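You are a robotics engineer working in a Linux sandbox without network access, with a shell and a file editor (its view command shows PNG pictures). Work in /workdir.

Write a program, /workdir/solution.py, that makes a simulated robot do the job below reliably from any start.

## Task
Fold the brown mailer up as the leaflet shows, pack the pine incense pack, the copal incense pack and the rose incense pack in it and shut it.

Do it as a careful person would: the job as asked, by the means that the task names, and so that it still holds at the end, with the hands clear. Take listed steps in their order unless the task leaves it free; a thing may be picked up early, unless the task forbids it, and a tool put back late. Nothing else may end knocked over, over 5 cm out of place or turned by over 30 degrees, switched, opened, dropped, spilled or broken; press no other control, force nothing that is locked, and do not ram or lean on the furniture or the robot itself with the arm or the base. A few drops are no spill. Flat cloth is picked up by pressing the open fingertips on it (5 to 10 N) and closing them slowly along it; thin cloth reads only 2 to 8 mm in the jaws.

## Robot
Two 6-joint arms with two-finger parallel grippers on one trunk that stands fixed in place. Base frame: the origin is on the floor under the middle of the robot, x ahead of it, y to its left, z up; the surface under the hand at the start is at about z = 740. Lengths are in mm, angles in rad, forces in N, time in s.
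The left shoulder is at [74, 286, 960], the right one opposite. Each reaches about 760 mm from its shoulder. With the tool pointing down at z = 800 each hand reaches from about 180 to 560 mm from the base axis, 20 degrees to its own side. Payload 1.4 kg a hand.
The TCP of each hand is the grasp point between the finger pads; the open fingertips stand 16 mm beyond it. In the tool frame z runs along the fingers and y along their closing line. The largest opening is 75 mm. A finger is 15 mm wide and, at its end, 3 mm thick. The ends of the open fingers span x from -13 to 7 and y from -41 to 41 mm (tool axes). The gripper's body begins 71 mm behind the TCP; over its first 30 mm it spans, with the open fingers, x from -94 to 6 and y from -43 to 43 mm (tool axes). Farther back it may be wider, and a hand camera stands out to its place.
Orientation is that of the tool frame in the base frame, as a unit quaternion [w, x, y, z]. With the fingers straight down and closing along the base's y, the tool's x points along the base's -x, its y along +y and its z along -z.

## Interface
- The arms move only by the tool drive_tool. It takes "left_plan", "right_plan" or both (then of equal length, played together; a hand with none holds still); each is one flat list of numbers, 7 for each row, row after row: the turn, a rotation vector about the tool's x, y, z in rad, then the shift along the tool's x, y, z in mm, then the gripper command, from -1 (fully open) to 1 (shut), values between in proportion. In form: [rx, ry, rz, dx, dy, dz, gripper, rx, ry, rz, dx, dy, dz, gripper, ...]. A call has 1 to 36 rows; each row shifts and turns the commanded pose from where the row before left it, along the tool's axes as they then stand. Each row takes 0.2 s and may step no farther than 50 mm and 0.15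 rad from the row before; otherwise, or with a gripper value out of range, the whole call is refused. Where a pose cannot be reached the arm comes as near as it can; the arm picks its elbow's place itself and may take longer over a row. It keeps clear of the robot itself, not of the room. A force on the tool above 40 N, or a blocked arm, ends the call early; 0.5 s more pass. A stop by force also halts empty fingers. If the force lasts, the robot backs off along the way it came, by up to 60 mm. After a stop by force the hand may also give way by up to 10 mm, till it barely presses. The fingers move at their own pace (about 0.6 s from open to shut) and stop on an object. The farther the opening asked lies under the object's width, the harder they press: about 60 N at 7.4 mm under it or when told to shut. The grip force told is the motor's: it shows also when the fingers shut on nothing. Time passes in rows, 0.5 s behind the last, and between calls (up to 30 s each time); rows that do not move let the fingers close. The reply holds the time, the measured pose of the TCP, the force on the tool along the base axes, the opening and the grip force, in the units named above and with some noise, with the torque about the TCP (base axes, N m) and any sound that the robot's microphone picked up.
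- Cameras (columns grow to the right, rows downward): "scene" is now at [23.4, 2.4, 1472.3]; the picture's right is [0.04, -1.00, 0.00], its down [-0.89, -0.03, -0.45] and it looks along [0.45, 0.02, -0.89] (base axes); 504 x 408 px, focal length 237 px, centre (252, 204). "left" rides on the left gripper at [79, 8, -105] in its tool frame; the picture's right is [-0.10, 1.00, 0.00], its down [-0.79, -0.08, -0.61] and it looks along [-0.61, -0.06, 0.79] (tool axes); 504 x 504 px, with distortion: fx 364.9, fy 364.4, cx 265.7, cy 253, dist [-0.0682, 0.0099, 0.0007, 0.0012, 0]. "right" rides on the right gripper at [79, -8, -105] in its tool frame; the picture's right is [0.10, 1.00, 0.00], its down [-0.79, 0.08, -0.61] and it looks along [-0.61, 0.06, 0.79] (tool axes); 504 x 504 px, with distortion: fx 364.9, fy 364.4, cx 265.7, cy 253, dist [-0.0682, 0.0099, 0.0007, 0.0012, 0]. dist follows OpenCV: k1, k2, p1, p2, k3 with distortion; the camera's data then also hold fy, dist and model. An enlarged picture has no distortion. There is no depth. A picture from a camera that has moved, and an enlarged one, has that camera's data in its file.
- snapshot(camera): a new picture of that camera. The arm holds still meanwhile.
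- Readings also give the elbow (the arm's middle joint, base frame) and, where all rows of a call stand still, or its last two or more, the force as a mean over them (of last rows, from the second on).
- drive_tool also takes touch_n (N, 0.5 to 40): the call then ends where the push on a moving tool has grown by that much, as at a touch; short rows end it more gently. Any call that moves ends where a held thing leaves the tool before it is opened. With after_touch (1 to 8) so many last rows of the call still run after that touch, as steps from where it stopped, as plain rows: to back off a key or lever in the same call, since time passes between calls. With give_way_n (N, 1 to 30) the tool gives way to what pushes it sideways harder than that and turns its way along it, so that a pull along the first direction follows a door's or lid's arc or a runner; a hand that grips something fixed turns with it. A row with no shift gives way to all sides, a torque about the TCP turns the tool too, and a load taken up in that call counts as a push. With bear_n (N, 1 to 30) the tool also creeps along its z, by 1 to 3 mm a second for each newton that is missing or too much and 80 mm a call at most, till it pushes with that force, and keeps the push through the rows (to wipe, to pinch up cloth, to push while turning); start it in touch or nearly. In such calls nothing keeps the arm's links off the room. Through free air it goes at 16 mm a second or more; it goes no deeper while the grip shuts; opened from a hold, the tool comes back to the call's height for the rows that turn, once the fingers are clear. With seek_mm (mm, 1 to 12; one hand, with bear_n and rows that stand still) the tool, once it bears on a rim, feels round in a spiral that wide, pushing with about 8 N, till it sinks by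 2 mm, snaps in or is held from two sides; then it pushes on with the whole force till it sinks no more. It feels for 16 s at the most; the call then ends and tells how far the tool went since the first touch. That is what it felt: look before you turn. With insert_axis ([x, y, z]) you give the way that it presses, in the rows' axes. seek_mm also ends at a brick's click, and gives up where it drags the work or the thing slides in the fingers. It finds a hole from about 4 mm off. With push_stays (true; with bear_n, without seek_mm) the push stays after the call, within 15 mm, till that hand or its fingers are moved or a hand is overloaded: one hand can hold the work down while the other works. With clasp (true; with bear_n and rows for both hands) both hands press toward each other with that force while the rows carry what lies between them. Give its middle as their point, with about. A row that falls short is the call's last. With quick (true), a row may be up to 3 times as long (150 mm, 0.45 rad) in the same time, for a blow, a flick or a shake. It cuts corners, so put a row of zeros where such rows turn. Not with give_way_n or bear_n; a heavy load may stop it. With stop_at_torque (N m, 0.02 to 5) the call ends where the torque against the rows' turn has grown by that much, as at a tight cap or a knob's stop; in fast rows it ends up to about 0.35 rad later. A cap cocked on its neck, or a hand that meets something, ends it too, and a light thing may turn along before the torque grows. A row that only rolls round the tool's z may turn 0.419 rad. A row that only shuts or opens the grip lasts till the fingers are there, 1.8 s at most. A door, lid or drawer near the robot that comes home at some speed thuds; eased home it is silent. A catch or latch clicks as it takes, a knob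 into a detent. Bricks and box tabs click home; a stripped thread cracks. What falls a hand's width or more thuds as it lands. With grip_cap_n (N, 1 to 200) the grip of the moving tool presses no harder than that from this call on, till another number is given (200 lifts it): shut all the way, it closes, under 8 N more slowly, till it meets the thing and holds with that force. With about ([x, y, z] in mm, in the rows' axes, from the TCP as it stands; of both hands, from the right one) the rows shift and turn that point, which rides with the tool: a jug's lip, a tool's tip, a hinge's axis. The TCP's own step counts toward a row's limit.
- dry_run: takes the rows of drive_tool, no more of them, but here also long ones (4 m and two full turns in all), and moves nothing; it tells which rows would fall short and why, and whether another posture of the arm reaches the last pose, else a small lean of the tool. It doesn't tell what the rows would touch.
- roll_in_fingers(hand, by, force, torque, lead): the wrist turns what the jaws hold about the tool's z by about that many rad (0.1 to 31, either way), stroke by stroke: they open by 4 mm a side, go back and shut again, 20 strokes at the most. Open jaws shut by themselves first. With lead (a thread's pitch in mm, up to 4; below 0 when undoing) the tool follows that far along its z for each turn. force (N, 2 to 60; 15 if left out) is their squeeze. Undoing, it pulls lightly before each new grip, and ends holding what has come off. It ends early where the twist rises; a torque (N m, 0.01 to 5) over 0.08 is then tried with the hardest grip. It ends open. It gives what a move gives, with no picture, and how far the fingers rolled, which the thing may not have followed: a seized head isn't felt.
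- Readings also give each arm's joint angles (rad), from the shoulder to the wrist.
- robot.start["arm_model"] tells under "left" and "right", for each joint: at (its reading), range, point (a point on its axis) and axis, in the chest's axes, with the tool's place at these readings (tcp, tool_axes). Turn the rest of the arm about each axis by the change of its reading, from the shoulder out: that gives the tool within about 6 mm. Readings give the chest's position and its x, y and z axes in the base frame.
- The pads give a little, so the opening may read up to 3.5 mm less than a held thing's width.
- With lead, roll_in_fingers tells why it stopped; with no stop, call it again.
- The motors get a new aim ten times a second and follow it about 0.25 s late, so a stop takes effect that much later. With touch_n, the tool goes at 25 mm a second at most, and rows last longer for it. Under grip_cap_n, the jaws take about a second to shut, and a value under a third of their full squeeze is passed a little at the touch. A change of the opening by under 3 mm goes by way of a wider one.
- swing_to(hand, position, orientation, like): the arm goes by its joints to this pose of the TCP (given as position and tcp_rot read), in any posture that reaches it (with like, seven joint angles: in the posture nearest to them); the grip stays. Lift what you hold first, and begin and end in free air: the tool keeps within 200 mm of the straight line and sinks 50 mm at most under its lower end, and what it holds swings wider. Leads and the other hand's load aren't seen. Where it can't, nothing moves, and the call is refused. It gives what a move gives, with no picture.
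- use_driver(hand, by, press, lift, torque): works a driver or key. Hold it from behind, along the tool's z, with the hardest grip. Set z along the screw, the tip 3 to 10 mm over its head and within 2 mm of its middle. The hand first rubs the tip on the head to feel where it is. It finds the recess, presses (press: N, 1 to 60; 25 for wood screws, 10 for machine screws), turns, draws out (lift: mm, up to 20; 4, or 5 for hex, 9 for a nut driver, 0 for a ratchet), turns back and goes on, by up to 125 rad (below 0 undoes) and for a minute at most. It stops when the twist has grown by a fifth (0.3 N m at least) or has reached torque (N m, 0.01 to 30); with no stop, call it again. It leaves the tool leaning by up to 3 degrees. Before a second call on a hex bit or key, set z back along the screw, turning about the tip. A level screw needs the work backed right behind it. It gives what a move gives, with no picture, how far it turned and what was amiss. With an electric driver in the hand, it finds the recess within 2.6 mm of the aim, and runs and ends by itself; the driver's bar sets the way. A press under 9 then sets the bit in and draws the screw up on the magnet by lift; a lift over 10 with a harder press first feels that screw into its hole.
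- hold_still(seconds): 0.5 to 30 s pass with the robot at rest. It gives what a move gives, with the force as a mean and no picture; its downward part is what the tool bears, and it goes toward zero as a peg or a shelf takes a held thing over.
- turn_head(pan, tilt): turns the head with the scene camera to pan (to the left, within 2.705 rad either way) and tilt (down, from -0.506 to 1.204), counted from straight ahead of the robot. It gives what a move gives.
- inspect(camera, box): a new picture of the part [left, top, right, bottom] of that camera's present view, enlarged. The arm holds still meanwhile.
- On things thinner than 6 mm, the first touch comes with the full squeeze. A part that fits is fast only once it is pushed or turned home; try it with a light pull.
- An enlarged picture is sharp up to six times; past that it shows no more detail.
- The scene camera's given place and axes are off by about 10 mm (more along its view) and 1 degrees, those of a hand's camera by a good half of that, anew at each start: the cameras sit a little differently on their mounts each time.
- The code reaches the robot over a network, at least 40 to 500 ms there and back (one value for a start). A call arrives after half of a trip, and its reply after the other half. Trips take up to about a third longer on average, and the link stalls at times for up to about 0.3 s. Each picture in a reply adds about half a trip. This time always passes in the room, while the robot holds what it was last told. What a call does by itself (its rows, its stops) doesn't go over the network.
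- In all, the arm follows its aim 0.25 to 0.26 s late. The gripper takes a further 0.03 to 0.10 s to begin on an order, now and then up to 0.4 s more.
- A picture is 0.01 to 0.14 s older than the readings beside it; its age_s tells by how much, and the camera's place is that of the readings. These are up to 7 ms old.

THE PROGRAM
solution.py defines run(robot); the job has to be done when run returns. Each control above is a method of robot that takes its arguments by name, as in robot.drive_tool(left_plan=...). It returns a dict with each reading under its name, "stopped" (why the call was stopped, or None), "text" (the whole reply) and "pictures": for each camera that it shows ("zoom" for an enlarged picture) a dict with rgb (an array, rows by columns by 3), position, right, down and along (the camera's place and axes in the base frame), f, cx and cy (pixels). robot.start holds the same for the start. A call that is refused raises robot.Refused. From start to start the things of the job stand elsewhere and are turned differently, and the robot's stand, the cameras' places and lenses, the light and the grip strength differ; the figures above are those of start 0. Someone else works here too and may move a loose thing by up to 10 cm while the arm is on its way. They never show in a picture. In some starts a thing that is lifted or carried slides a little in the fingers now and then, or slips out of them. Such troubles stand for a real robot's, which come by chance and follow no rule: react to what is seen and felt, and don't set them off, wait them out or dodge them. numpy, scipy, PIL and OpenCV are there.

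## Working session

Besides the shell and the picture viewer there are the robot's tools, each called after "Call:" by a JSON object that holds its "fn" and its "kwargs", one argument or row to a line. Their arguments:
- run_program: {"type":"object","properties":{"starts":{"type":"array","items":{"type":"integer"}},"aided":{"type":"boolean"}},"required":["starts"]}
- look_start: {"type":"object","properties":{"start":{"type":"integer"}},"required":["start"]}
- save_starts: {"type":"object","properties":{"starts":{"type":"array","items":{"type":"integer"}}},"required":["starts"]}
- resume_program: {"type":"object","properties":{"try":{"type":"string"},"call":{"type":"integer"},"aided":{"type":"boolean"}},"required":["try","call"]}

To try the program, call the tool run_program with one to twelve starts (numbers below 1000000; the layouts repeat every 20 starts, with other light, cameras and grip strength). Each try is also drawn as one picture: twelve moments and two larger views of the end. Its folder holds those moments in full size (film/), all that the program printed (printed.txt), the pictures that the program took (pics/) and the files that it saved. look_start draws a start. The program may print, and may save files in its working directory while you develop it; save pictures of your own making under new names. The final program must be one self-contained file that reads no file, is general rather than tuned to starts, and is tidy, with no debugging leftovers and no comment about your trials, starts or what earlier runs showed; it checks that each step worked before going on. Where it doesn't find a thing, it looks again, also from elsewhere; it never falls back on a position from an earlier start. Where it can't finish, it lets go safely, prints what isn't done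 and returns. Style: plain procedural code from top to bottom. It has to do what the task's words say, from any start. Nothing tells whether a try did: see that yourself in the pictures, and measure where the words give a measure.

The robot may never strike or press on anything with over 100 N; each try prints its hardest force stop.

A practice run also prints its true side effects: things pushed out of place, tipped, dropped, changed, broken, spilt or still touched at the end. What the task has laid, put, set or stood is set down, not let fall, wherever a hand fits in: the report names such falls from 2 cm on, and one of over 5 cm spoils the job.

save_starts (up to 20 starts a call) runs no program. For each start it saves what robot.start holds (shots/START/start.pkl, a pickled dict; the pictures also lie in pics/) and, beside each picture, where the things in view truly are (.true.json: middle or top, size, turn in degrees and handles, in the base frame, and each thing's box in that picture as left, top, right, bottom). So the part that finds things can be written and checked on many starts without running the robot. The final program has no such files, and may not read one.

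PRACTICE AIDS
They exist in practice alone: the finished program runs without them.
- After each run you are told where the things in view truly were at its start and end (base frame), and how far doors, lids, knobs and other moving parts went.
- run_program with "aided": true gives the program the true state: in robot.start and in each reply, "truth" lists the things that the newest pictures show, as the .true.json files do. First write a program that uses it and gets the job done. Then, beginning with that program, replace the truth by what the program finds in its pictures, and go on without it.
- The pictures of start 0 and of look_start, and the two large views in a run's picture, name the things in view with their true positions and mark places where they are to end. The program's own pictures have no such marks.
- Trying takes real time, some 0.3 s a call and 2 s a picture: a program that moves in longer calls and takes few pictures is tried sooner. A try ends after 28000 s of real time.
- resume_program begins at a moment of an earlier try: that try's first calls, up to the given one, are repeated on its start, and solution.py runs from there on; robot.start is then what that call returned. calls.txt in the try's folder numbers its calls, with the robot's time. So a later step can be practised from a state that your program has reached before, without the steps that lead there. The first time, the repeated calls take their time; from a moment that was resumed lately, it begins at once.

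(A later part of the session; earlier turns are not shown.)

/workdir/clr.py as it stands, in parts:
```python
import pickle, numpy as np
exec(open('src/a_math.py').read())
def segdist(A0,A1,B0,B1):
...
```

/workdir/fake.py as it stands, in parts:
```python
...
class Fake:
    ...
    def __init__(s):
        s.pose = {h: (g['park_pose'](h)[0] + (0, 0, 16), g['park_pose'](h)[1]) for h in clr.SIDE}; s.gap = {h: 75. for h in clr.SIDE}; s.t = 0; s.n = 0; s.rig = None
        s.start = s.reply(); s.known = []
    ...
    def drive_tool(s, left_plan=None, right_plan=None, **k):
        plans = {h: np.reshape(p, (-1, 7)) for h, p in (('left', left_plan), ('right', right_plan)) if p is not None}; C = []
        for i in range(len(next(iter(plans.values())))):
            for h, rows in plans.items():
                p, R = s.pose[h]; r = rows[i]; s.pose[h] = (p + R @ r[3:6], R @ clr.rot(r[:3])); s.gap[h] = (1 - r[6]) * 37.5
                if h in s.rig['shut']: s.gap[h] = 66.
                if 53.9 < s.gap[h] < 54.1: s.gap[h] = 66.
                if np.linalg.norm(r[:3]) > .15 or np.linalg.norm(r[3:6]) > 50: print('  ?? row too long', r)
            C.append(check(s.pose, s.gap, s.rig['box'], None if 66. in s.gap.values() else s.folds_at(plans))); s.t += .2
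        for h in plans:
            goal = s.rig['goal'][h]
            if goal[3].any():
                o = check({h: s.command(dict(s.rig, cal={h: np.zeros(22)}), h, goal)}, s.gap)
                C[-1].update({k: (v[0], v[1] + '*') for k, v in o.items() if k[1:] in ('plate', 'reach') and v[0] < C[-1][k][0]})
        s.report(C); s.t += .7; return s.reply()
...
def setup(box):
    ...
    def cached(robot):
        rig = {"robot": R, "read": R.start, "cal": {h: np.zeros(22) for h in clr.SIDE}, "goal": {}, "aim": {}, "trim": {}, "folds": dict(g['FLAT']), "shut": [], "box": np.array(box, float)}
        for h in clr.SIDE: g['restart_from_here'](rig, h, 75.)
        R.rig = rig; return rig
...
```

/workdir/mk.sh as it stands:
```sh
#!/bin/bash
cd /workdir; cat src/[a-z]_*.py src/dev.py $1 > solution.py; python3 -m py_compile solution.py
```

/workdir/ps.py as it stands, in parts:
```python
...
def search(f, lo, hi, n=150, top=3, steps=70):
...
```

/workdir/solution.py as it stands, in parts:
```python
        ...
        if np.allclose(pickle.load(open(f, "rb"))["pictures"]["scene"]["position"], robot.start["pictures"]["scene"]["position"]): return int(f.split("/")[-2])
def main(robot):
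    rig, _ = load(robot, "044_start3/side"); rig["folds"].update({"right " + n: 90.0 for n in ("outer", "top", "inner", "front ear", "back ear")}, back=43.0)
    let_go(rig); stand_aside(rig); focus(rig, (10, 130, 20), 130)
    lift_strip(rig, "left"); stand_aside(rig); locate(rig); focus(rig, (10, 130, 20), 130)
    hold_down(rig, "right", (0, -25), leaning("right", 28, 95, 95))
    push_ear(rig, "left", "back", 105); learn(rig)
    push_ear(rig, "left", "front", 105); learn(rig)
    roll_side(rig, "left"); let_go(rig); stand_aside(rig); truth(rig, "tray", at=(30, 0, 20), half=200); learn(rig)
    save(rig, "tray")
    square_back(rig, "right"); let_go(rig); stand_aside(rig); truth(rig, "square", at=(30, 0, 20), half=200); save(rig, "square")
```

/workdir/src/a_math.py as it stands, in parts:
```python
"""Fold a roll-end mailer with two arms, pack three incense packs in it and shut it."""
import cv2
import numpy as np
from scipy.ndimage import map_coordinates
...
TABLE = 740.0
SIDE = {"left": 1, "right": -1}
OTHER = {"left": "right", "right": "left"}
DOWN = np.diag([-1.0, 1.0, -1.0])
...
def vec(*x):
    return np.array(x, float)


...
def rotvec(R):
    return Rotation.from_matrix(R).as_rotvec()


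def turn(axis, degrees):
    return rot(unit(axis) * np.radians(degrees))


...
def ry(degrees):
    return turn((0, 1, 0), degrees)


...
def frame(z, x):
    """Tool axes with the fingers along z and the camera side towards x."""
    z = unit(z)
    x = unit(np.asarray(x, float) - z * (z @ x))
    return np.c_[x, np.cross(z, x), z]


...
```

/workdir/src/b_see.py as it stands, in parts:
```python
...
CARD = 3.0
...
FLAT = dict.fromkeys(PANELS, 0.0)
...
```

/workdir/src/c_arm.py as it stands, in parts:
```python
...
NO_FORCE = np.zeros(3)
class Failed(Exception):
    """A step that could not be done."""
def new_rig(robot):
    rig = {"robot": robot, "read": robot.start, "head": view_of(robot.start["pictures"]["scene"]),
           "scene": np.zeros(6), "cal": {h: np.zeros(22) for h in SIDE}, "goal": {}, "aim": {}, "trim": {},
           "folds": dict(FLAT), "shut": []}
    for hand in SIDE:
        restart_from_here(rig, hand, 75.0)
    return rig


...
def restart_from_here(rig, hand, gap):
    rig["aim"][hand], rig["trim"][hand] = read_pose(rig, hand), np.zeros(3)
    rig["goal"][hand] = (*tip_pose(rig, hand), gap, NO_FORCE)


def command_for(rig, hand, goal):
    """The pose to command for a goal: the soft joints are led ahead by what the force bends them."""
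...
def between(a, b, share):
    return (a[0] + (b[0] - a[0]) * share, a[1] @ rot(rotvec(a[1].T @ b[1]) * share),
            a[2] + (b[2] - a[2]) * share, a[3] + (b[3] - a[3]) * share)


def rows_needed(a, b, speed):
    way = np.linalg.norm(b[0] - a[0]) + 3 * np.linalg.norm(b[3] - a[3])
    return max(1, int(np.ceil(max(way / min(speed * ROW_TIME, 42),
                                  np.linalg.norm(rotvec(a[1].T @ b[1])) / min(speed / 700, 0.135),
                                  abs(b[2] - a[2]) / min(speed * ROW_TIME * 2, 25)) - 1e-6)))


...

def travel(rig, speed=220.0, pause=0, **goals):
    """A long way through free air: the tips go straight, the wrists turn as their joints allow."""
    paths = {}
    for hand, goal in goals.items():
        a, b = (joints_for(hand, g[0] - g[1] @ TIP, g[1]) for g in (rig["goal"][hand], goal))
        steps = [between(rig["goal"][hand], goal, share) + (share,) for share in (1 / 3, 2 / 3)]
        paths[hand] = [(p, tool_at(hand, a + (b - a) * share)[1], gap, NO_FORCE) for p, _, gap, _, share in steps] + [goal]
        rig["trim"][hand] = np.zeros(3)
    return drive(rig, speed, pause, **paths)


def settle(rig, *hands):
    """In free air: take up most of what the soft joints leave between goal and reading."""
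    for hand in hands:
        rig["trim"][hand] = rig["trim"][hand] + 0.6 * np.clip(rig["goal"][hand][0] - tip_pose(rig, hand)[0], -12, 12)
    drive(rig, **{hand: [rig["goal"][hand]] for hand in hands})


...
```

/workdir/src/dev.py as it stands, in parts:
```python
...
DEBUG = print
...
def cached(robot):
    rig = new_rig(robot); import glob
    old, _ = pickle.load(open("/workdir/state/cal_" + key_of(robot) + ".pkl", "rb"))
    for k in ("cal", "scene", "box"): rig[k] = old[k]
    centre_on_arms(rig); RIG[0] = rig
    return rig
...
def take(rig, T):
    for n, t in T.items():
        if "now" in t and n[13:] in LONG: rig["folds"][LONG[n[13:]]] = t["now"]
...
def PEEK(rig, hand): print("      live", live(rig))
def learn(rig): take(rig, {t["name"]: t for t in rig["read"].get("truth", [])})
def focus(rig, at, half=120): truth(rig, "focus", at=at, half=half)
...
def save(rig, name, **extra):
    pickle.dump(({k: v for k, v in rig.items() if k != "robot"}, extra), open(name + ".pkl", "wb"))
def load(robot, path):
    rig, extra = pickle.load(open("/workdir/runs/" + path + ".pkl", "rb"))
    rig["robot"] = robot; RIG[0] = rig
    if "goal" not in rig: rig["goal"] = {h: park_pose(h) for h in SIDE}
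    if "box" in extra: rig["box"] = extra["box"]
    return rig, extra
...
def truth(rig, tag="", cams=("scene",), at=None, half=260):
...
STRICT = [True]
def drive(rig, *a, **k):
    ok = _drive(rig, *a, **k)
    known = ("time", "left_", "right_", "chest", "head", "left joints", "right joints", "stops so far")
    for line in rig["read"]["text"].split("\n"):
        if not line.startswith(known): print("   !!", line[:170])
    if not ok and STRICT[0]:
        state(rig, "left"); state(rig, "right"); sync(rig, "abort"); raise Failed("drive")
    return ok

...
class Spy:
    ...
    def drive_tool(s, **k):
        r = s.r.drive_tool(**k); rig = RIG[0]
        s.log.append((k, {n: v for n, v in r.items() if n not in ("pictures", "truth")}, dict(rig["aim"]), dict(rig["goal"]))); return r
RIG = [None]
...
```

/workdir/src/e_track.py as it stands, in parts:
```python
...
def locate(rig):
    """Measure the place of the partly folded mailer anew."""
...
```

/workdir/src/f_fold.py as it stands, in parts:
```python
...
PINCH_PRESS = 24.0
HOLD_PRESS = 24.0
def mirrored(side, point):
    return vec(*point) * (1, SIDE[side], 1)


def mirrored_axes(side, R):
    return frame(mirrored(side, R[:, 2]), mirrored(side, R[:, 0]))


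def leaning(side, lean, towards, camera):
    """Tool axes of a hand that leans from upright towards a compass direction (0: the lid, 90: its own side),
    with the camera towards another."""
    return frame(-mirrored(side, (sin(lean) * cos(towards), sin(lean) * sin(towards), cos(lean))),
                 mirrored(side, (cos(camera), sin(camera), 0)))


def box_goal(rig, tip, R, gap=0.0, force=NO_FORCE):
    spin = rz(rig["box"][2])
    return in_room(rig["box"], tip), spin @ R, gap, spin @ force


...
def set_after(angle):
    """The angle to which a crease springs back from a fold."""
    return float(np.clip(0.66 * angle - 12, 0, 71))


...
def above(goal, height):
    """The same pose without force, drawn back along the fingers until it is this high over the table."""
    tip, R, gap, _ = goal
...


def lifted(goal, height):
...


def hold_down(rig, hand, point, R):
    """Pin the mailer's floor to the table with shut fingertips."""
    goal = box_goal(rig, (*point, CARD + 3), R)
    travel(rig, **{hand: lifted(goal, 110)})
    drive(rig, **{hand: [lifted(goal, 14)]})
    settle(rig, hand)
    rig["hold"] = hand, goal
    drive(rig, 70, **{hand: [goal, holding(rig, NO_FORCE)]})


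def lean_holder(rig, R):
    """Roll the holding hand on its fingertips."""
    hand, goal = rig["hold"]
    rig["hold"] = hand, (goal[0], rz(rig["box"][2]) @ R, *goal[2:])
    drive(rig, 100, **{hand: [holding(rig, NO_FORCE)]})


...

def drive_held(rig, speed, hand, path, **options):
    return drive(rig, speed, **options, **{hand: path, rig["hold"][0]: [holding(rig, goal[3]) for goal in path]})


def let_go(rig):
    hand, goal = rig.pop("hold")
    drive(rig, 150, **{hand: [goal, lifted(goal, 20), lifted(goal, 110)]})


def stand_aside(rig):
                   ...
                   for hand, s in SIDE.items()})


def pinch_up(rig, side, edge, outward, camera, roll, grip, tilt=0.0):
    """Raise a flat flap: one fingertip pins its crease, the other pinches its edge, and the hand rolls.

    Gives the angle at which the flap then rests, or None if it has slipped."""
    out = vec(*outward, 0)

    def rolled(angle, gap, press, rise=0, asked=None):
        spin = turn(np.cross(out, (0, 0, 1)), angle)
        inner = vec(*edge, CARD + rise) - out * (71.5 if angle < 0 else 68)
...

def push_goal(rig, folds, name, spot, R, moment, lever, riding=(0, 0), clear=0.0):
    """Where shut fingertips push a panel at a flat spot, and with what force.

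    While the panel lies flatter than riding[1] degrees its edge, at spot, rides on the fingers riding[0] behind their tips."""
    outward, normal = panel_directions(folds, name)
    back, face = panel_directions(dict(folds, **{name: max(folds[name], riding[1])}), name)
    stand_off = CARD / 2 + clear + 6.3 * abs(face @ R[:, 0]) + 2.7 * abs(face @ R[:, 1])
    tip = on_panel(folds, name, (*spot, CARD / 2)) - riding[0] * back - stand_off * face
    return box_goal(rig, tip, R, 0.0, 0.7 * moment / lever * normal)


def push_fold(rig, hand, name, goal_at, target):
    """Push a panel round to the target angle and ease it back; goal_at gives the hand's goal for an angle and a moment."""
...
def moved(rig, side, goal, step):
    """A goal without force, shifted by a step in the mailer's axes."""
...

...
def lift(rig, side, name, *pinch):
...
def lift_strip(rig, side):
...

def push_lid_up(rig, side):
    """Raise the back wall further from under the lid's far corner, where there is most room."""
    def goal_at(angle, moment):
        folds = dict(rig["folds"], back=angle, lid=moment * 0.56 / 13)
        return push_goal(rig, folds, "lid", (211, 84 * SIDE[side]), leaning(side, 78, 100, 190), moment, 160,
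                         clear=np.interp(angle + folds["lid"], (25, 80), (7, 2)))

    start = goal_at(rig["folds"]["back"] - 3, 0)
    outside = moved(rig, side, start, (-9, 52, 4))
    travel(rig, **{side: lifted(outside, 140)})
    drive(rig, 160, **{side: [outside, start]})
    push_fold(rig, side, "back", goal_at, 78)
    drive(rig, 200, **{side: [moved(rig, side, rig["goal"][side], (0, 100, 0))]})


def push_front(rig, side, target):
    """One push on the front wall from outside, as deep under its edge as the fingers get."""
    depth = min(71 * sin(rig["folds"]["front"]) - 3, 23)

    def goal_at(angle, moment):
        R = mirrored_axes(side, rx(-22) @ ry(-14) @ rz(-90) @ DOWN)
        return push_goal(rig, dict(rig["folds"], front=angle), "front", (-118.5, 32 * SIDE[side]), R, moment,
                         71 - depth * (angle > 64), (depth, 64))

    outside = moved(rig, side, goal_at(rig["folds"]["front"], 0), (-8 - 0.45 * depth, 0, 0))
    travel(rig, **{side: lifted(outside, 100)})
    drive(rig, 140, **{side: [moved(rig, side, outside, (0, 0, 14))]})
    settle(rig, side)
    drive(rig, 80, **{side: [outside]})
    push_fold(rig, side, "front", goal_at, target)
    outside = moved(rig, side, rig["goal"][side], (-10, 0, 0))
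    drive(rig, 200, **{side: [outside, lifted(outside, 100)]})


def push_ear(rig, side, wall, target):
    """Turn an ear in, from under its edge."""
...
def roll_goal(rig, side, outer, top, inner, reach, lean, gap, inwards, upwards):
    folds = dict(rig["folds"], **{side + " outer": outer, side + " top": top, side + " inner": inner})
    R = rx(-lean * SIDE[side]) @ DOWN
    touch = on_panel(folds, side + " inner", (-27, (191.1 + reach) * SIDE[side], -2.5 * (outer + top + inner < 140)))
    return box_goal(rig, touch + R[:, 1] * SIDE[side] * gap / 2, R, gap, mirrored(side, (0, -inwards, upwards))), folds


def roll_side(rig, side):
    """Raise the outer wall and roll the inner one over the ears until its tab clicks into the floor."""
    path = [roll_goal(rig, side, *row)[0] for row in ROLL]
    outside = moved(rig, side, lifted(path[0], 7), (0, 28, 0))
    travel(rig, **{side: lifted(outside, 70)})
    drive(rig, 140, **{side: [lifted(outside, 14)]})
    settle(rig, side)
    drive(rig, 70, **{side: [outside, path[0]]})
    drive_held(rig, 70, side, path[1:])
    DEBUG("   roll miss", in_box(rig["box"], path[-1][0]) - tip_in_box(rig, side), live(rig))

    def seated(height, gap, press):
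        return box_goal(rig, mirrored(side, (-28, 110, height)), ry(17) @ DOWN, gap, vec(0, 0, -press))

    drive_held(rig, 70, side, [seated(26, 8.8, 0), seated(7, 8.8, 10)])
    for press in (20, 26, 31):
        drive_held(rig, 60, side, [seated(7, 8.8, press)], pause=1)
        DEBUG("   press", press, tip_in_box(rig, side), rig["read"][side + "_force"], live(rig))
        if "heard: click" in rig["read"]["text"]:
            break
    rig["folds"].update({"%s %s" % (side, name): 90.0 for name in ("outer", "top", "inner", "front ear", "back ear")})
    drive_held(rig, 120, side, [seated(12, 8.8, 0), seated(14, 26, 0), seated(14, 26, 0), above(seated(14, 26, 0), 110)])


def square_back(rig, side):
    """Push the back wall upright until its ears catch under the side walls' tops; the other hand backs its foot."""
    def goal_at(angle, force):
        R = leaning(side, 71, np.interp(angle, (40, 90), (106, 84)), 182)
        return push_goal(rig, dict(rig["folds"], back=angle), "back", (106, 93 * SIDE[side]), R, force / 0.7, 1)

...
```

```bash
cd /workdir; python3 - <<'E'
s=open('src/c_arm.py').read()
a=s.index("def drive(rig"); b=s.index("def travel(")
s=s[:a]+'''def plan_for(rig, hand, goals):
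    rows = []
    for goal in goals:
        (p0, R0), (p1, R1) = rig["aim"][hand], command_for(rig, hand, goal)
        p1 = p1 + rig["trim"][hand]
        rows += [*rotvec(R0.T @ R1), *R0.T @ (p1 - p0), np.clip(1 - goal[2] / 37.5, -1, 1)]
        rig["aim"][hand], rig["goal"][hand] = (p1, R1), goal
    return [float(x) for x in rows]


def drive(rig, speed=120.0, pause=0, cap=None, **paths):
    """Lead one or both hands through lists of goals, in step, at no more than speed (mm/s)."""
    goals = {hand: [rig["goal"][hand]] for hand in paths}
    for k in range(max(len(path) for path in paths.values())):
        legs = {hand: (goals[hand][-1], path[min(k, len(path) - 1)]) for hand, path in paths.items()}
        count = max(rows_needed(a, b, speed) for a, b in legs.values())
        for hand, (a, b) in legs.items():
            goals[hand] += [between(a, b, (i + 1) / count) for i in range(count)]
    goals = {hand: path[1:] + path[-1:] * pause for hand, path in goals.items()}
    count = min(len(path) for path in goals.values())
    for first in range(0, count, 36):
        plans = {hand + "_plan": plan_for(rig, hand, path[first:first + 36]) for hand, path in goals.items()}
        rig["read"] = rig["robot"].drive_tool(**plans, **({"grip_cap_n": cap} if cap else {}))
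        rig["clicks"] += "heard: click" in rig["read"]["text"]
        stop = rig["read"]["stopped"] or ""
        if stop or "out of reach" in rig["read"]["text"]:
            row = re.search(r"row (\\d+)", stop)
            done = min(first + int(row.group(1)) if row else count, count) - 1
            for hand in paths:
                restart_from_here(rig, hand, goals[hand][done][2])
            if "left the tool" not in stop:
                return False
            return drive(rig, speed, **{hand: path[min(done + 1, count - 1):] for hand, path in goals.items()})
    return True


def grip(rig, hand, gap, cap=200):
    """Move the fingers alone, pressing no harder than cap (N); gives the opening."""
    tip, R, _, force = rig["goal"][hand]
    rig["goal"][hand] = tip, R, gap, force
    drive(rig, cap=cap, **{hand: [rig["goal"][hand]]})
    return rig["read"][hand + "_opening"]


'''+s[b:]
s=s.replace('"folds": dict(FLAT), "shut": []}','"folds": dict(FLAT), "clicks": 0}')
open('src/c_arm.py','w').write(s)
s=open('src/a_math.py').read()
s=s.replace("import cv2\n","import re\n\nimport cv2\n",1)
open('src/a_math.py','w').write(s)
s=open('fake.py').read()
s=s.replace('"shut": [],','"clicks": 0,').replace("                if h in s.rig['shut']: s.gap[h] = 66.\n                if 53.9 < s.gap[h] < 54.1: s.gap[h] = 66.\n","                if s.pinch and s.gap[h] < 1 and h == s.pinch: s.gap[h] = 66.\n")
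s=s.replace("        for i in range(len(next(iter(plans.values())))):","        if 'grip_cap_n' in k: s.pinch = next(iter(plans)) if k['grip_cap_n'] < 19 else None\n        for i in range(len(next(iter(plans.values())))):")
s=s.replace("s.n = 0; s.rig = None","s.n = 0; s.rig = None; s.pinch = None")
open('fake.py','w').write(s)
s=open('src/dev.py').read()
s=s.replace('rig["robot"] = robot; RIG[0] = rig\n    if "goal"','rig["robot"] = robot; RIG[0] = rig; rig.setdefault("clicks", 0)\n    if "goal"')
open('src/dev.py','w').write(s)

s=open('src/f_fold.py').read()
a=s.index("def hold_down"); b=s.index("def lean_holder")
s=s[:a]+'''def hold_down(rig, hand, point, R, press=HOLD_PRESS, hover=14):
    """Pin the mailer to the table with shut fingertips."""
    goal = box_goal(rig, (*point, CARD + 3), R)
    travel(rig, **{hand: lifted(goal, min(110, rig["goal"][hand][0][2] - TABLE))})
    drive(rig, **{hand: [lifted(goal, hover)]})
    settle(rig, hand)
    rig["hold"] = hand, goal, press
    drive(rig, 70, **{hand: [goal, holding(rig, NO_FORCE)]})


def holding(rig, push):
    """The holding hand's goal while the other hand pushes the mailer with this force."""
    _, (tip, R, gap, _), press = rig["hold"]
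    return tip, R, gap, vec(-0.7 * push[0], -0.7 * push[1], -press)


'''+s[s.index("def drive_held"):]
s=s.replace('''def let_go(rig):
    hand, goal = rig.pop("hold")
    drive(rig, 150, **{hand: [goal, lifted(goal, 20), lifted(goal, 110)]})''','''def let_go(rig, height=110):
    hand, goal, _ = rig.pop("hold")
    drive(rig, 150, **{hand: [goal, lifted(goal, 20), lifted(goal, height)]})''')
a=s.index("def pinch_up"); b=s.index("def push_goal")
s=s[:a]+'''def pinch_up(rig, side, edge, outward, camera, roll, squeeze):
    """Raise a flat flap: one fingertip pins its crease, the other pinches its edge, and the hand rolls.

    Gives the angle at which the flap then rests, or None if it has slipped."""
    out = vec(*outward, 0)

    def rolled(angle, gap, press, rise=0):
        spin = turn(np.cross(out, (0, 0, 1)), angle)
        inner = vec(*edge, CARD + rise) - out * (71.5 if angle < 0 else 68)
        return box_goal(rig, mirrored(side, inner + spin @ out * (gap or 66) / 2),
                        mirrored_axes(side, spin @ frame((0, 0, -1), (*camera, 0))), gap, vec(0, 0, -press))

    over = rolled(-2.5, 75.0, 0)
    travel(rig, **{side: above(over, 60)})
    drive(rig, **{side: [above(over, 9)]})
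    settle(rig, side)
    drive(rig, 70, **{side: [over, rolled(-2.5, 75.0, PINCH_PRESS)]})
    angles, gaps = np.linspace(4, roll, 7), [grip(rig, side, 0.0, squeeze)]
    for part in (angles[:3], angles[3:]):
        drive(rig, 55, **{side: [rolled(a, 0.0, PINCH_PRESS) for a in part]})
        gaps.append(rig["read"][side + "_opening"])
        if gaps[-1] < 59:
            break
    DEBUG("   pinch gaps", gaps); PEEK(rig, side)
    rest = set_after(part[-1])
    drive(rig, 140, **{side: [rolled((part[-1] + rest) / 2, 0.0, PINCH_PRESS), rolled(rest, 0.0, 10)]})
    grip(rig, side, 75.0)
    last = rolled(rest, 75.0, 0, 2)
    drive(rig, 140, **{side: [last, above(last, 100)]})
    return rest if gaps[-1] >= 59 else None


'''+s[b:]
a=s.index("def push_lid_up"); b=s.index("def push_front")
s=s[:a]+'''def lid_corner_goal(rig, side, angle, moment):
    """Shut fingertips under the lid's far corner, where there is most room, as it carries the back wall along."""
    folds = dict(rig["folds"], back=angle, lid=moment * 0.4 / 13)
    return push_goal(rig, folds, "lid", (211, 84 * SIDE[side]), leaning(side, np.interp(angle, (6, 28), (58, 76)), 100, 190),
                     moment, 160, clear=np.interp(angle, (25, 80), (7, 2)))


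def reach_under_lid(rig, side, angle):
    start = lid_corner_goal(rig, side, angle, 0)
    outside = moved(rig, side, start, (-7, 42, 2))
    travel(rig, **{side: lifted(outside, max(110, outside[0][2] - TABLE))})
    drive(rig, 160, **{side: [moved(rig, side, outside, (0, 0, 10))]})
    settle(rig, side)
    drive(rig, 100, **{side: [outside, start]})


def push_lid_up(rig, side, target):
    push_fold(rig, side, "back", lambda angle, moment: lid_corner_goal(rig, side, angle, moment), target)
    drive(rig, 200, **{side: [moved(rig, side, rig["goal"][side], (0, 100, 0))]})


def lift_back(rig, side):
    """Pressing the raised front wall flat tips the blank, so that the other hand gets under the lid."""
    other = OTHER[side]
    hold_down(rig, other, (-90, -20 * SIDE[side]), leaning(other, 24, 70, 100), 8, 28)
    PEEK(rig, 0)
    reach_under_lid(rig, side, 6)
    let_go(rig, 40)
    PEEK(rig, 0)
    hold_down(rig, other, (-5, -8 * SIDE[side]), leaning(other, 38, 123, 95), hover=20)
    PEEK(rig, 0)
    rig["folds"]["back"] = 6.0
    push_lid_up(rig, side, 85)


def overbend_back(rig, side):
    other = OTHER[side]
    hold_down(rig, other, (-17, -79 * SIDE[side]), leaning(other, 48, 107, 62))
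    reach_under_lid(rig, side, rig["folds"]["back"] - 5)
    push_lid_up(rig, side, 108)


'''+s[b:]
s=s.replace("(-27, (191.1","(-31, (191.1").replace("mirrored(side, (-28, 110, height)), ry(17) @ DOWN","mirrored(side, (-32, 110, height)), ry(tilt) @ DOWN").replace("def seated(height, gap, press):","def seated(height, gap, press, tilt=14):")
s=s.replace('''    drive_held(rig, 70, side, [seated(26, 8.8, 0), seated(7, 8.8, 10)])
''','''    clicks = rig["clicks"]
    drive_held(rig, 70, side, [seated(26, 8.8, 0), seated(7, 8.8, 10)])
''').replace('''if "heard: click" in rig["read"]["text"]:
            break''','''if rig["clicks"] > clicks:
            break''')
s=s.replace("[seated(12, 8.8, 0), seated(14, 26, 0), seated(14, 26, 0), above(seated(14, 26, 0), 110)]","[seated(12, 8.8, 0), seated(16, 26, 0), seated(40, 26, 0, 0), seated(110, 26, 0, -10)]")
s=s.replace("(106, 84)), 182)","(106, 80)), 182)")
open('src/f_fold.py','w').write(s)
E
cat > e.py <<'E'
def main(robot):
    rig = cached(robot)
    def check(tag, loc=True):
        stand_aside(rig); take(rig, truth(rig, "%s %.0fs" % (tag, rig["read"]["time"]), at=(30, 0, 30), half=200))
        if loc: locate(rig)
        save(rig, tag)
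    def need(name, a):
        if rig["folds"][name] < a: raise Failed(name)
    stand_aside(rig)
    lift_strip(rig, "right"); stand_aside(rig); locate(rig); lift_strip(rig, "left"); stand_aside(rig); locate(rig)
    lift(rig, "right", "front", (-118.5, 50), (-1, 0), (0, 1), 46, 14); check("liftF"); focus(rig, (30, 0, 0), 150)
    lift_back(rig, "left"); let_go(rig); check("B1"); need("back", 35); focus(rig, (30, 0, 0), 150)
    overbend_back(rig, "left"); let_go(rig); check("B2"); need("back", 52)
    hold_down(rig, "right", (15, -20), leaning("right", 29, 98, 108)); focus(rig, (-10, 100, 20), 130)
    push_front(rig, "left", 90); learn(rig); push_front(rig, "left", 110); learn(rig); need("front", 40)
    push_ear(rig, "left", "back", 105); learn(rig); push_ear(rig, "left", "front", 105); learn(rig)
    roll_side(rig, "left"); let_go(rig); check("left")
    hold_down(rig, "left", (0, 25), leaning("left", 28, 95, 95)); focus(rig, (0, -100, 20), 130)
    push_ear(rig, "right", "back", 105); learn(rig); push_ear(rig, "right", "front", 105); learn(rig)
    roll_side(rig, "right"); let_go(rig); check("tray"); focus(rig, (20, 0, 20), 150)
    square_back(rig, "left"); let_go(rig); check("square")
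E
./mk.sh e.py; python3 fake.py 366 -9 -1.5; sed -i 's/^def main(robot):$/def main(robot):/' e.py; python3 fake.py 324 -60 0 | head -12
```

```text
  ?? pinch_up:857 lift:910 main:1190 | rreach -6 J4 @7/8
  ?? pinch_up:863 lift:910 main:1190 | rreach 5 J4 @0/4
  ?? push_fold:885 push_lid_up:945 lift_back:960 | lpanel 3 finger45/left wing @0/22
  ?? hold_down:815 overbend_back:965 main:1192 | rplate 10 rail* @6/7
  ?? push_fold:885 push_lid_up:945 overbend_back:967 | rpanel 2 rail/right wing @16/17
  ?? push_fold:897 push_lid_up:945 overbend_back:967 | rplate 10 rail* @8/9
  ?? push_front:983 main:1194 | lplate 9 rail @0/1
  ?? push_fold:885 push_ear:1004 main:1195 | lpanel 1 finger52/left wing @1/10
  ?? roll_side:1033 main:1196 | lpanel 0 finger45/left outer @28/29
  ?? roll_side:1040 main:1196 | lpanel -21 j5/tuck @6/7
  ?? roll_side:1042 main:1196 | lpanel -21 j5/tuck @0/4
  ?? roll_side:1042 main:1196 | lpanel -21 j5/tuck @0/3
  ?? roll_side:1042 main:1196 | lpanel -21 j5/tuck @0/3
  ?? roll_side:1047 main:1196 | lpanel -20 j5/tuck @0/11
  ?? push_fold:885 push_ear:1004 main:1198 | rpanel 1 finger52/right wing @1/10
  ?? roll_side:1033 main:1199 | rpanel 0 finger45/right outer @28/29
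  ?? roll_side:1040 main:1199 | rpanel -21 j5/tuck @6/7
  ?? roll_side:1042 main:1199 | rpanel -21 j5/tuck @0/4
  ?? roll_side:1042 main:1199 | rpanel -21 j5/tuck @0/3
  ?? roll_side:1042 main:1199 | rpanel -21 j5/tuck @0/3
  ?? roll_side:1047 main:1199 | rpanel -20 j5/tuck @0/11
  ?? square_back:1062 main:1200 | lpanel -1 finger66/left wing @4/5
  ?? square_back:1063 main:1200 | lpanel -1 finger66/left wing @4/5
  ?? square_back:1067 main:1200 | lpanel -1 finger45/left wing @1/3
  ?? square_back:1069 main:1200 | lreach 5 J4 @2/3
  ?? let_go:830 main:1200 | lreach 5 J4 @0/7
fake ok, 282 s, 158 calls
  ?? pinch_up:852 lift:910 main:1190 | rplate 8 finger87 @1/3
  ?? pinch_up:853 lift:910 main:1190 | rplate 9 finger87 @0/1
  ?? pinch_up:854 lift:910 main:1190 | rplate -5 finger87* @6/7
  ?? grip:565 pinch_up:855 lift:910 | rplate -0 finger87* @0/1
  ?? push_fold:885 push_lid_up:945 lift_back:960 | lpanel 3 finger45/left wing @0/22
  ?? hold_down:815 overbend_back:965 main:1192 | rplate -20 rail* @6/7
  ?? push_fold:885 push_lid_up:945 overbend_back:967 | rplate -13 rail* @16/17; rpanel 2 rail/right wing @16/17
  ?? push_fold:897 push_lid_up:945 overbend_back:967 | rplate -20 rail* @8/9
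  ?? push_front:981 main:1194 | lplate -23 rail @2/3
  ?? push_front:982 main:1194 | lplate -23 rail @0/1
  ?? push_front:983 main:1194 | lplate -28 rail @0/1
  ?? push_fold:885 push_front:984 main:1194 | lplate -16 rail @0/11
```

```bash
cd /workdir; sed -i 's/(0, 1), 46, 14)/(0, 1), 40, 14)/' e.py; ./mk.sh e.py
```

```text
(no output)
```

Call:
{"fn": "run_program", "kwargs": {
  "starts": [3,7],
  "aided": true
}}

```text
start 3: the program ran to its end; ended at 125 s after 71 calls; force stops 0; side effects: order mailer is still touched; picture: runs/046_start3/film.png
truly, at the start (base frame, mm): brown mailer middle [362.0, -10.0, 741.0], turned -93.0 degrees; pine incense pack middle [450.0, 313.0, 748.0], turned -72.0 degrees; brown mailer inside top [366.0, -10.0, 743.0], turned -93.0 degrees; copal incense pack middle [530.0, -226.0, 748.0], turned -79.0 degrees; rose incense pack middle [392.0, -311.0, 748.0], turned -89.0 degrees; brown mailer right inner wall middle [352.0, -236.0, 741.0], turned to -0.0 degrees (shut 90.0, open 0.0); brown mailer right wall top middle [353.0, -198.0, 741.0], turned to -0.0 degrees (shut 90.0, open 0.0); brown mailer right outer wall middle [355.0, -159.0, 741.0], turned to -0.0 degrees (shut 90.0, open 0.0); brown mailer right back ear middle [437.0, -145.0, 741.0], turned to 0.0 degrees (shut 90.0, open 0.0); brown mailer right front ear middle [275.0, -137.0, 741.0], turned to -0.0 degrees (shut 90.0, open 0.0); brown mailer right lid wing middle [519.0, -145.0, 741.0], turned to 0.0 degrees (shut 90.0, open 0.0); mould wall middle [377.0, -455.0, 763.0], turned -90.0 degrees; blue t-shirt middle [489.0, 640.0, 742.0], its own corners (two of the hem, then the upper outer ends) [[229.0, 822.0, 742.0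], [229.0, 458.0, 743.0], [616.0, 365.0, 743.0], [616.0, 915.0, 743.0]], the middle of its top edge [713.0, 640.0, 742.0], 100% lying open; mould wall middle [346.0, -455.0, 763.0], turned -90.0 degrees; mould wall middle [408.0, -455.0, 763.0], turned -90.0 degrees; mould wall middle [315.0, -455.0, 763.0], turned -90.0 degrees
truly, at the end (base frame, mm): brown mailer middle [358.0, -13.0, 741.0], turned -95.0 degrees; pine incense pack middle [450.0, 313.0, 748.0], turned -72.0 degrees; brown mailer inside top [362.0, -14.0, 743.0], turned -95.0 degrees; copal incense pack middle [530.0, -226.0, 748.0], turned -79.0 degrees; rose incense pack middle [392.0, -311.0, 748.0], turned -89.0 degrees; brown mailer left lid wing middle [509.0, 103.0, 810.0], turned to 1.3 degrees (shut 90.0, open 0.0); brown mailer right outer wall middle [347.0, -162.0, 742.0], turned to 0.1 degrees (shut 90.0, open 0.0); brown mailer right front ear middle [268.0, -137.0, 749.0], turned to 0.1 degrees (shut 90.0, open 0.0); brown mailer right wall top middle [343.0, -201.0, 742.0], turned to -1.2 degrees (shut 90.0, open 0.0); brown mailer right back ear middle [423.0, -150.0, 761.0], turned to 0.0 degrees (shut 90.0, open 0.0); brown mailer front wall middle [277.0, -7.0, 749.0], turned to 12.1 degrees (shut 90.0, open 0.0); brown mailer lid middle [500.0, -25.0, 811.0], turned to 0.6 degrees (shut 90.0, open 0.0); brown mailer tuck flap middle [562.0, -30.0, 857.0], turned to -0.0 degrees (shut 90.0, open 0.0); brown mailer left back ear middle [444.0, 111.0, 761.0], turned to 0.0 degrees (shut 90.0, open 0.0); brown mailer back wall middle [435.0, -19.0, 762.0], turned to 36.0 degrees (shut 90.0, open 0.0); brown mailer right inner wall middle [341.0, -237.0, 751.0], turned to 16.3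 degrees (shut 90.0, open 0.0)
truly, parts that move: brown mailer right inner wall turns from 90 (shut) to 0 (open) degrees: -0 at the start, -0 to 50.3 on the way, 16.3 at the end; brown mailer right wall top turns from 90 (shut) to 0 (open) degrees: -0 at the start, -2.9 to 3.6 on the way, -1.2 at the end; brown mailer right outer wall turns from 90 (shut) to 0 (open) degrees: -0 at the start, -0.2 to 0.4 on the way, 0.1 at the end; brown mailer right back ear turns from 90 (shut) to 0 (open) degrees: 0 at the start, 0 to 0.1 on the way, 0 at the end; brown mailer right front ear turns from 90 (shut) to 0 (open) degrees: -0 at the start, -0 to 0.1 on the way, 0.1 at the end; brown mailer right lid wing turns from 90 (shut) to 0 (open) degrees: 0 at the start, 0 to 0 on the way, 0 at the end; brown mailer left inner wall turns from 90 (shut) to 0 (open) degrees: -0 at the start, -0 to 49.7 on the way, 18.8 at the end; brown mailer left wall top turns from 90 (shut) to 0 (open) degrees: -0 at the start, -1.5 to 1.1 on the way, -1 at the end
   pinch gaps [71.0, 70.2, 65.1]
      live Ri=50.3 | 361 -12 742 yaw -92 tilt 0
   locate [-1.8 -0.5  0.2] 255 118
   pinch gaps [69.1, 68.3, 65.3]
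      live Li=49.7 Ri=15.9 | 361 -9 742 yaw -93 tilt 0
   locate [-0.3  0.2 -0.2] 255 114
   pinch gaps [64.3, 64.0, 64.0]
      live F=41.2 Li=18.8 Ri=16.2 Rt=-1.3 | 357 -10 741 yaw -93 tilt 0
liftF 70s | Li=18.8 Lt=-1.2 Ri=16.2 Rt=-1.3 | 357 -10 742 yaw -93 tilt 0
   locate [-1.  -0.3 -0.2] 257 123
focus | Li=18.8 Lt=-1.2 Ri=16.2 Rt=-1.3 | 357 -10 742 yaw -93 tilt 0
      live F=9.5 Li=18.8 Ri=16.2 Rt=-1.3 | 356 -10 750 yaw -93 tilt 10
      live F=11.9 Rt=-1.3 | 354 -12 747 yaw -92 tilt 6
      live B=7.2 F=11.9 LID=3.8 | 355 -12 741 yaw -93 tilt 0
   push back short -1.1 miss [ 1.  -1.   7.1] [4.2, 1.4, -1.3] [-2.5  0.1 -0.6]
      live B=90.6 F=11.9 Lw=1.5 LID=7.0 | 355 -12 741 yaw -93 tilt 0
B1 103s | Li=18.8 Lt=-1.2 Ri=16.3 Rt=-1.3 | 355 -12 741 yaw -93 tilt 0
   locate [-5.6 -1.2  0.3] 213 66
focus | Li=18.8 Lt=-1.2 Ri=16.3 Rt=-1.3 | 355 -12 741 yaw -93 tilt 0
   push back short -10.0 miss [7.3 1.4 7.9] [-0.8, 0.3, 2.1] [-2.3  0.1 -1.9]
      live B=36.1 F=12.1 Lt=-1.0 Ri=16.3 Rt=-1.2 | 358 -13 741 yaw -95 tilt 0
   !! stopped in row 9 (right hand): the arm was blocked; the commanded pose is now the measured one
 left aim [155.4  80.5 125. ] at [155.4  80.5 125. ] F [-0.8, -0.2, -0.3] gap 0.0 stopped in row 9 (right hand): the arm was blocked; the commanded pose is now the measured one 
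 right aim [-10.3 -77.3   9.9] at [-10.3 -77.3   9.9] F [0.6, 1.6, 0.1] gap 0.0 stopped in row 9 (right hand): the arm was blocked; the commanded pose is now the measured one 
abort 125s | B=36.1 F=12.1 Lw=1.3 Ri=16.3 Rt=-1.2 | 358 -13 742 yaw -95 tilt 0
EXC Failed('drive') [('main', 1192), ('overbend_back', 967), ('push_lid_up', 945), ('push_fold', 897)]

start 7: the program ran to its end; ended at 119 s after 67 calls; force stops 0; side effects: order mailer is still touched; picture: runs/046_start7/film.png
truly, at the start (base frame, mm): brown mailer middle [365.0, 4.0, 741.0], turned -93.0 degrees; pine incense pack middle [396.0, 336.0, 748.0], turned -79.0 degrees; brown mailer inside top [369.0, 4.0, 743.0], turned -93.0 degrees; copal incense pack middle [611.0, -210.0, 748.0], turned -64.0 degrees; rose incense pack middle [531.0, -310.0, 748.0], turned 91.0 degrees; mould wall middle [315.0, -455.0, 763.0], turned -90.0 degrees; mould wall middle [346.0, -455.0, 763.0], turned -90.0 degrees; brown mailer left front ear middle [290.0, 138.0, 741.0], turned to -0.0 degrees (shut 90.0, open 0.0); mould wall middle [377.0, -455.0, 763.0], turned -90.0 degrees; brown mailer front wall middle [282.0, 8.0, 741.0], turned to 0.0 degrees (shut 90.0, open 0.0); mould wall middle [408.0, -455.0, 763.0], turned -90.0 degrees; brown mailer left outer wall middle [372.0, 153.0, 741.0], turned to -0.0 degrees (shut 90.0, open 0.0); brown mailer left wall top middle [374.0, 192.0, 741.0], turned to -0.0 degrees (shut 90.0, open 0.0); rammer middle [446.0, -455.0, 771.0], turned -90.0 degrees; parts rack middle [420.0, -455.0, 749.0], turned -90.0 degrees; brown mailer left inner wall middle [375.0, 230.0, 741.0], turned to -0.0 degrees (shut 90.0, open 0.0)
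truly, at the end (base frame, mm): brown mailer middle [360.0, 10.0, 741.0], turned -94.0 degrees; pine incense pack middle [396.0, 336.0, 748.0], turned -79.0 degrees; brown mailer inside top [364.0, 10.0, 743.0], turned -94.0 degrees; copal incense pack middle [611.0, -212.0, 748.0], turned -66.0 degrees; rose incense pack middle [531.0, -310.0, 748.0], turned 91.0 degrees; brown mailer front wall middle [278.0, 16.0, 749.0], turned to 11.9 degrees (shut 90.0, open 0.0); brown mailer left lid wing middle [508.0, 128.0, 810.0], turned to 0.0 degrees (shut 90.0, open 0.0); brown mailer back wall middle [436.0, 5.0, 763.0], turned to 36.2 degrees (shut 90.0, open 0.0); brown mailer right front ear middle [271.0, -115.0, 749.0], turned to 0.1 degrees (shut 90.0, open 0.0); brown mailer right outer wall middle [350.0, -138.0, 742.0], turned to 0.3 degrees (shut 90.0, open 0.0); brown mailer right back ear middle [426.0, -125.0, 762.0], turned to 0.0 degrees (shut 90.0, open 0.0); brown mailer left back ear middle [443.0, 136.0, 762.0], turned to 0.0 degrees (shut 90.0, open 0.0); brown mailer lid middle [501.0, 1.0, 811.0], turned to 0.7 degrees (shut 90.0, open 0.0); brown mailer left front ear middle [288.0, 146.0, 748.0], turned to 0.0 degrees (shut 90.0, open 0.0); brown mailer left outer wall middle [370.0, 159.0, 742.0], turned to 0.1 degrees (shut 90.0, open 0.0); brown mailer right wall top middle [347.0, -177.0, 742.0], turned to -1.1 degrees (shut 90.0, open 0.0)
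truly, parts that move: brown mailer left front ear turns from 90 (shut) to 0 (open) degrees: -0 at the start, -0 to -0 on the way, 0 at the end; brown mailer front wall turns from 90 (shut) to 0 (open) degrees: 0 at the start, 0 to 40.7 on the way, 11.9 at the end; brown mailer left outer wall turns from 90 (shut) to 0 (open) degrees: -0 at the start, -0.1 to 0.3 on the way, 0.1 at the end; brown mailer left wall top turns from 90 (shut) to 0 (open) degrees: -0 at the start, -1.2 to 0.2 on the way, -1.1 at the end; brown mailer left inner wall turns from 90 (shut) to 0 (open) degrees: -0 at the start, -0 to 49.7 on the way, 19.6 at the end; brown mailer right inner wall turns from 90 (shut) to 0 (open) degrees: -0 at the start, -0 to 49.3 on the way, 19.8 at the end; brown mailer right wall top turns from 90 (shut) to 0 (open) degrees: -0 at the start, -1.3 to 0.4 on the way, -1.1 at the end; brown mailer right outer wall turns from 90 (shut) to 0 (open) degrees: -0 at the start, -0.1 to 0.4 on the way, 0.3 at the end
   pinch gaps [67.2, 66.6, 65.3]
      live Ri=49.3 | 364 2 742 yaw -93 tilt 0
   locate [-1.6 -0.9  0.1] 223 97
   pinch gaps [72.3, 54.1]
      live Li=0.7 Ri=19.8 | 364 3 742 yaw -93 tilt 0
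   locate [-1.2  6.9 -0.4] 221 104
   pinch gaps [68.5, 66.6, 65.3]
      live Li=49.7 Ri=19.8 | 363 12 742 yaw -93 tilt 0
   locate [-0.4  1.1 -0.2] 223 107
   pinch gaps [64.0, 63.7, 63.7]
      live F=40.7 Li=19.6 Lt=-1.2 Ri=19.8 Rt=-1.2 | 360 12 741 yaw -94 tilt 0
liftF 91s | Li=19.6 Lt=-1.1 Ri=19.8 Rt=-1.2 | 361 11 742 yaw -94 tilt 0
   locate [-2.4 -1.3 -0.4] 223 100
focus | Li=19.6 Lt=-1.1 Ri=19.8 Rt=-1.2 | 361 11 742 yaw -94 tilt 0
      live F=9.5 Li=19.6 Lt=-1.1 Ri=19.8 Rt=-1.2 | 360 11 750 yaw -94 tilt 10
   !! the left forearm leant on something, up to 4 N
   !! the left forearm leant on something, up to 8 N
   !! the left forearm leant on something, up to 8 N
      live F=11.8 Rt=-1.2 | 360 11 747 yaw -94 tilt 6
   !! the left forearm leant on something, up to 7 N
   !! the left forearm leant on something, up to 7 N
   !! the left forearm leant on something, up to 7 N
   !! the left forearm leant on something, up to 7 N
      live B=6.6 F=11.9 LID=4.0 | 360 10 741 yaw -94 tilt 0
   push back short 1.3 miss [-1.3 -3.1  7.1] [4.0, 1.5, -1.2] [-2.5  0.2 -0.6]
      live B=90.8 F=11.9 LID=7.7 | 360 10 741 yaw -94 tilt 0
EXC Refused('row 1 steps farther than a row can; nothing moved') [('main', 1191), ('let_go', 830), ('drive', 1145), ('drive', 547)]
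```

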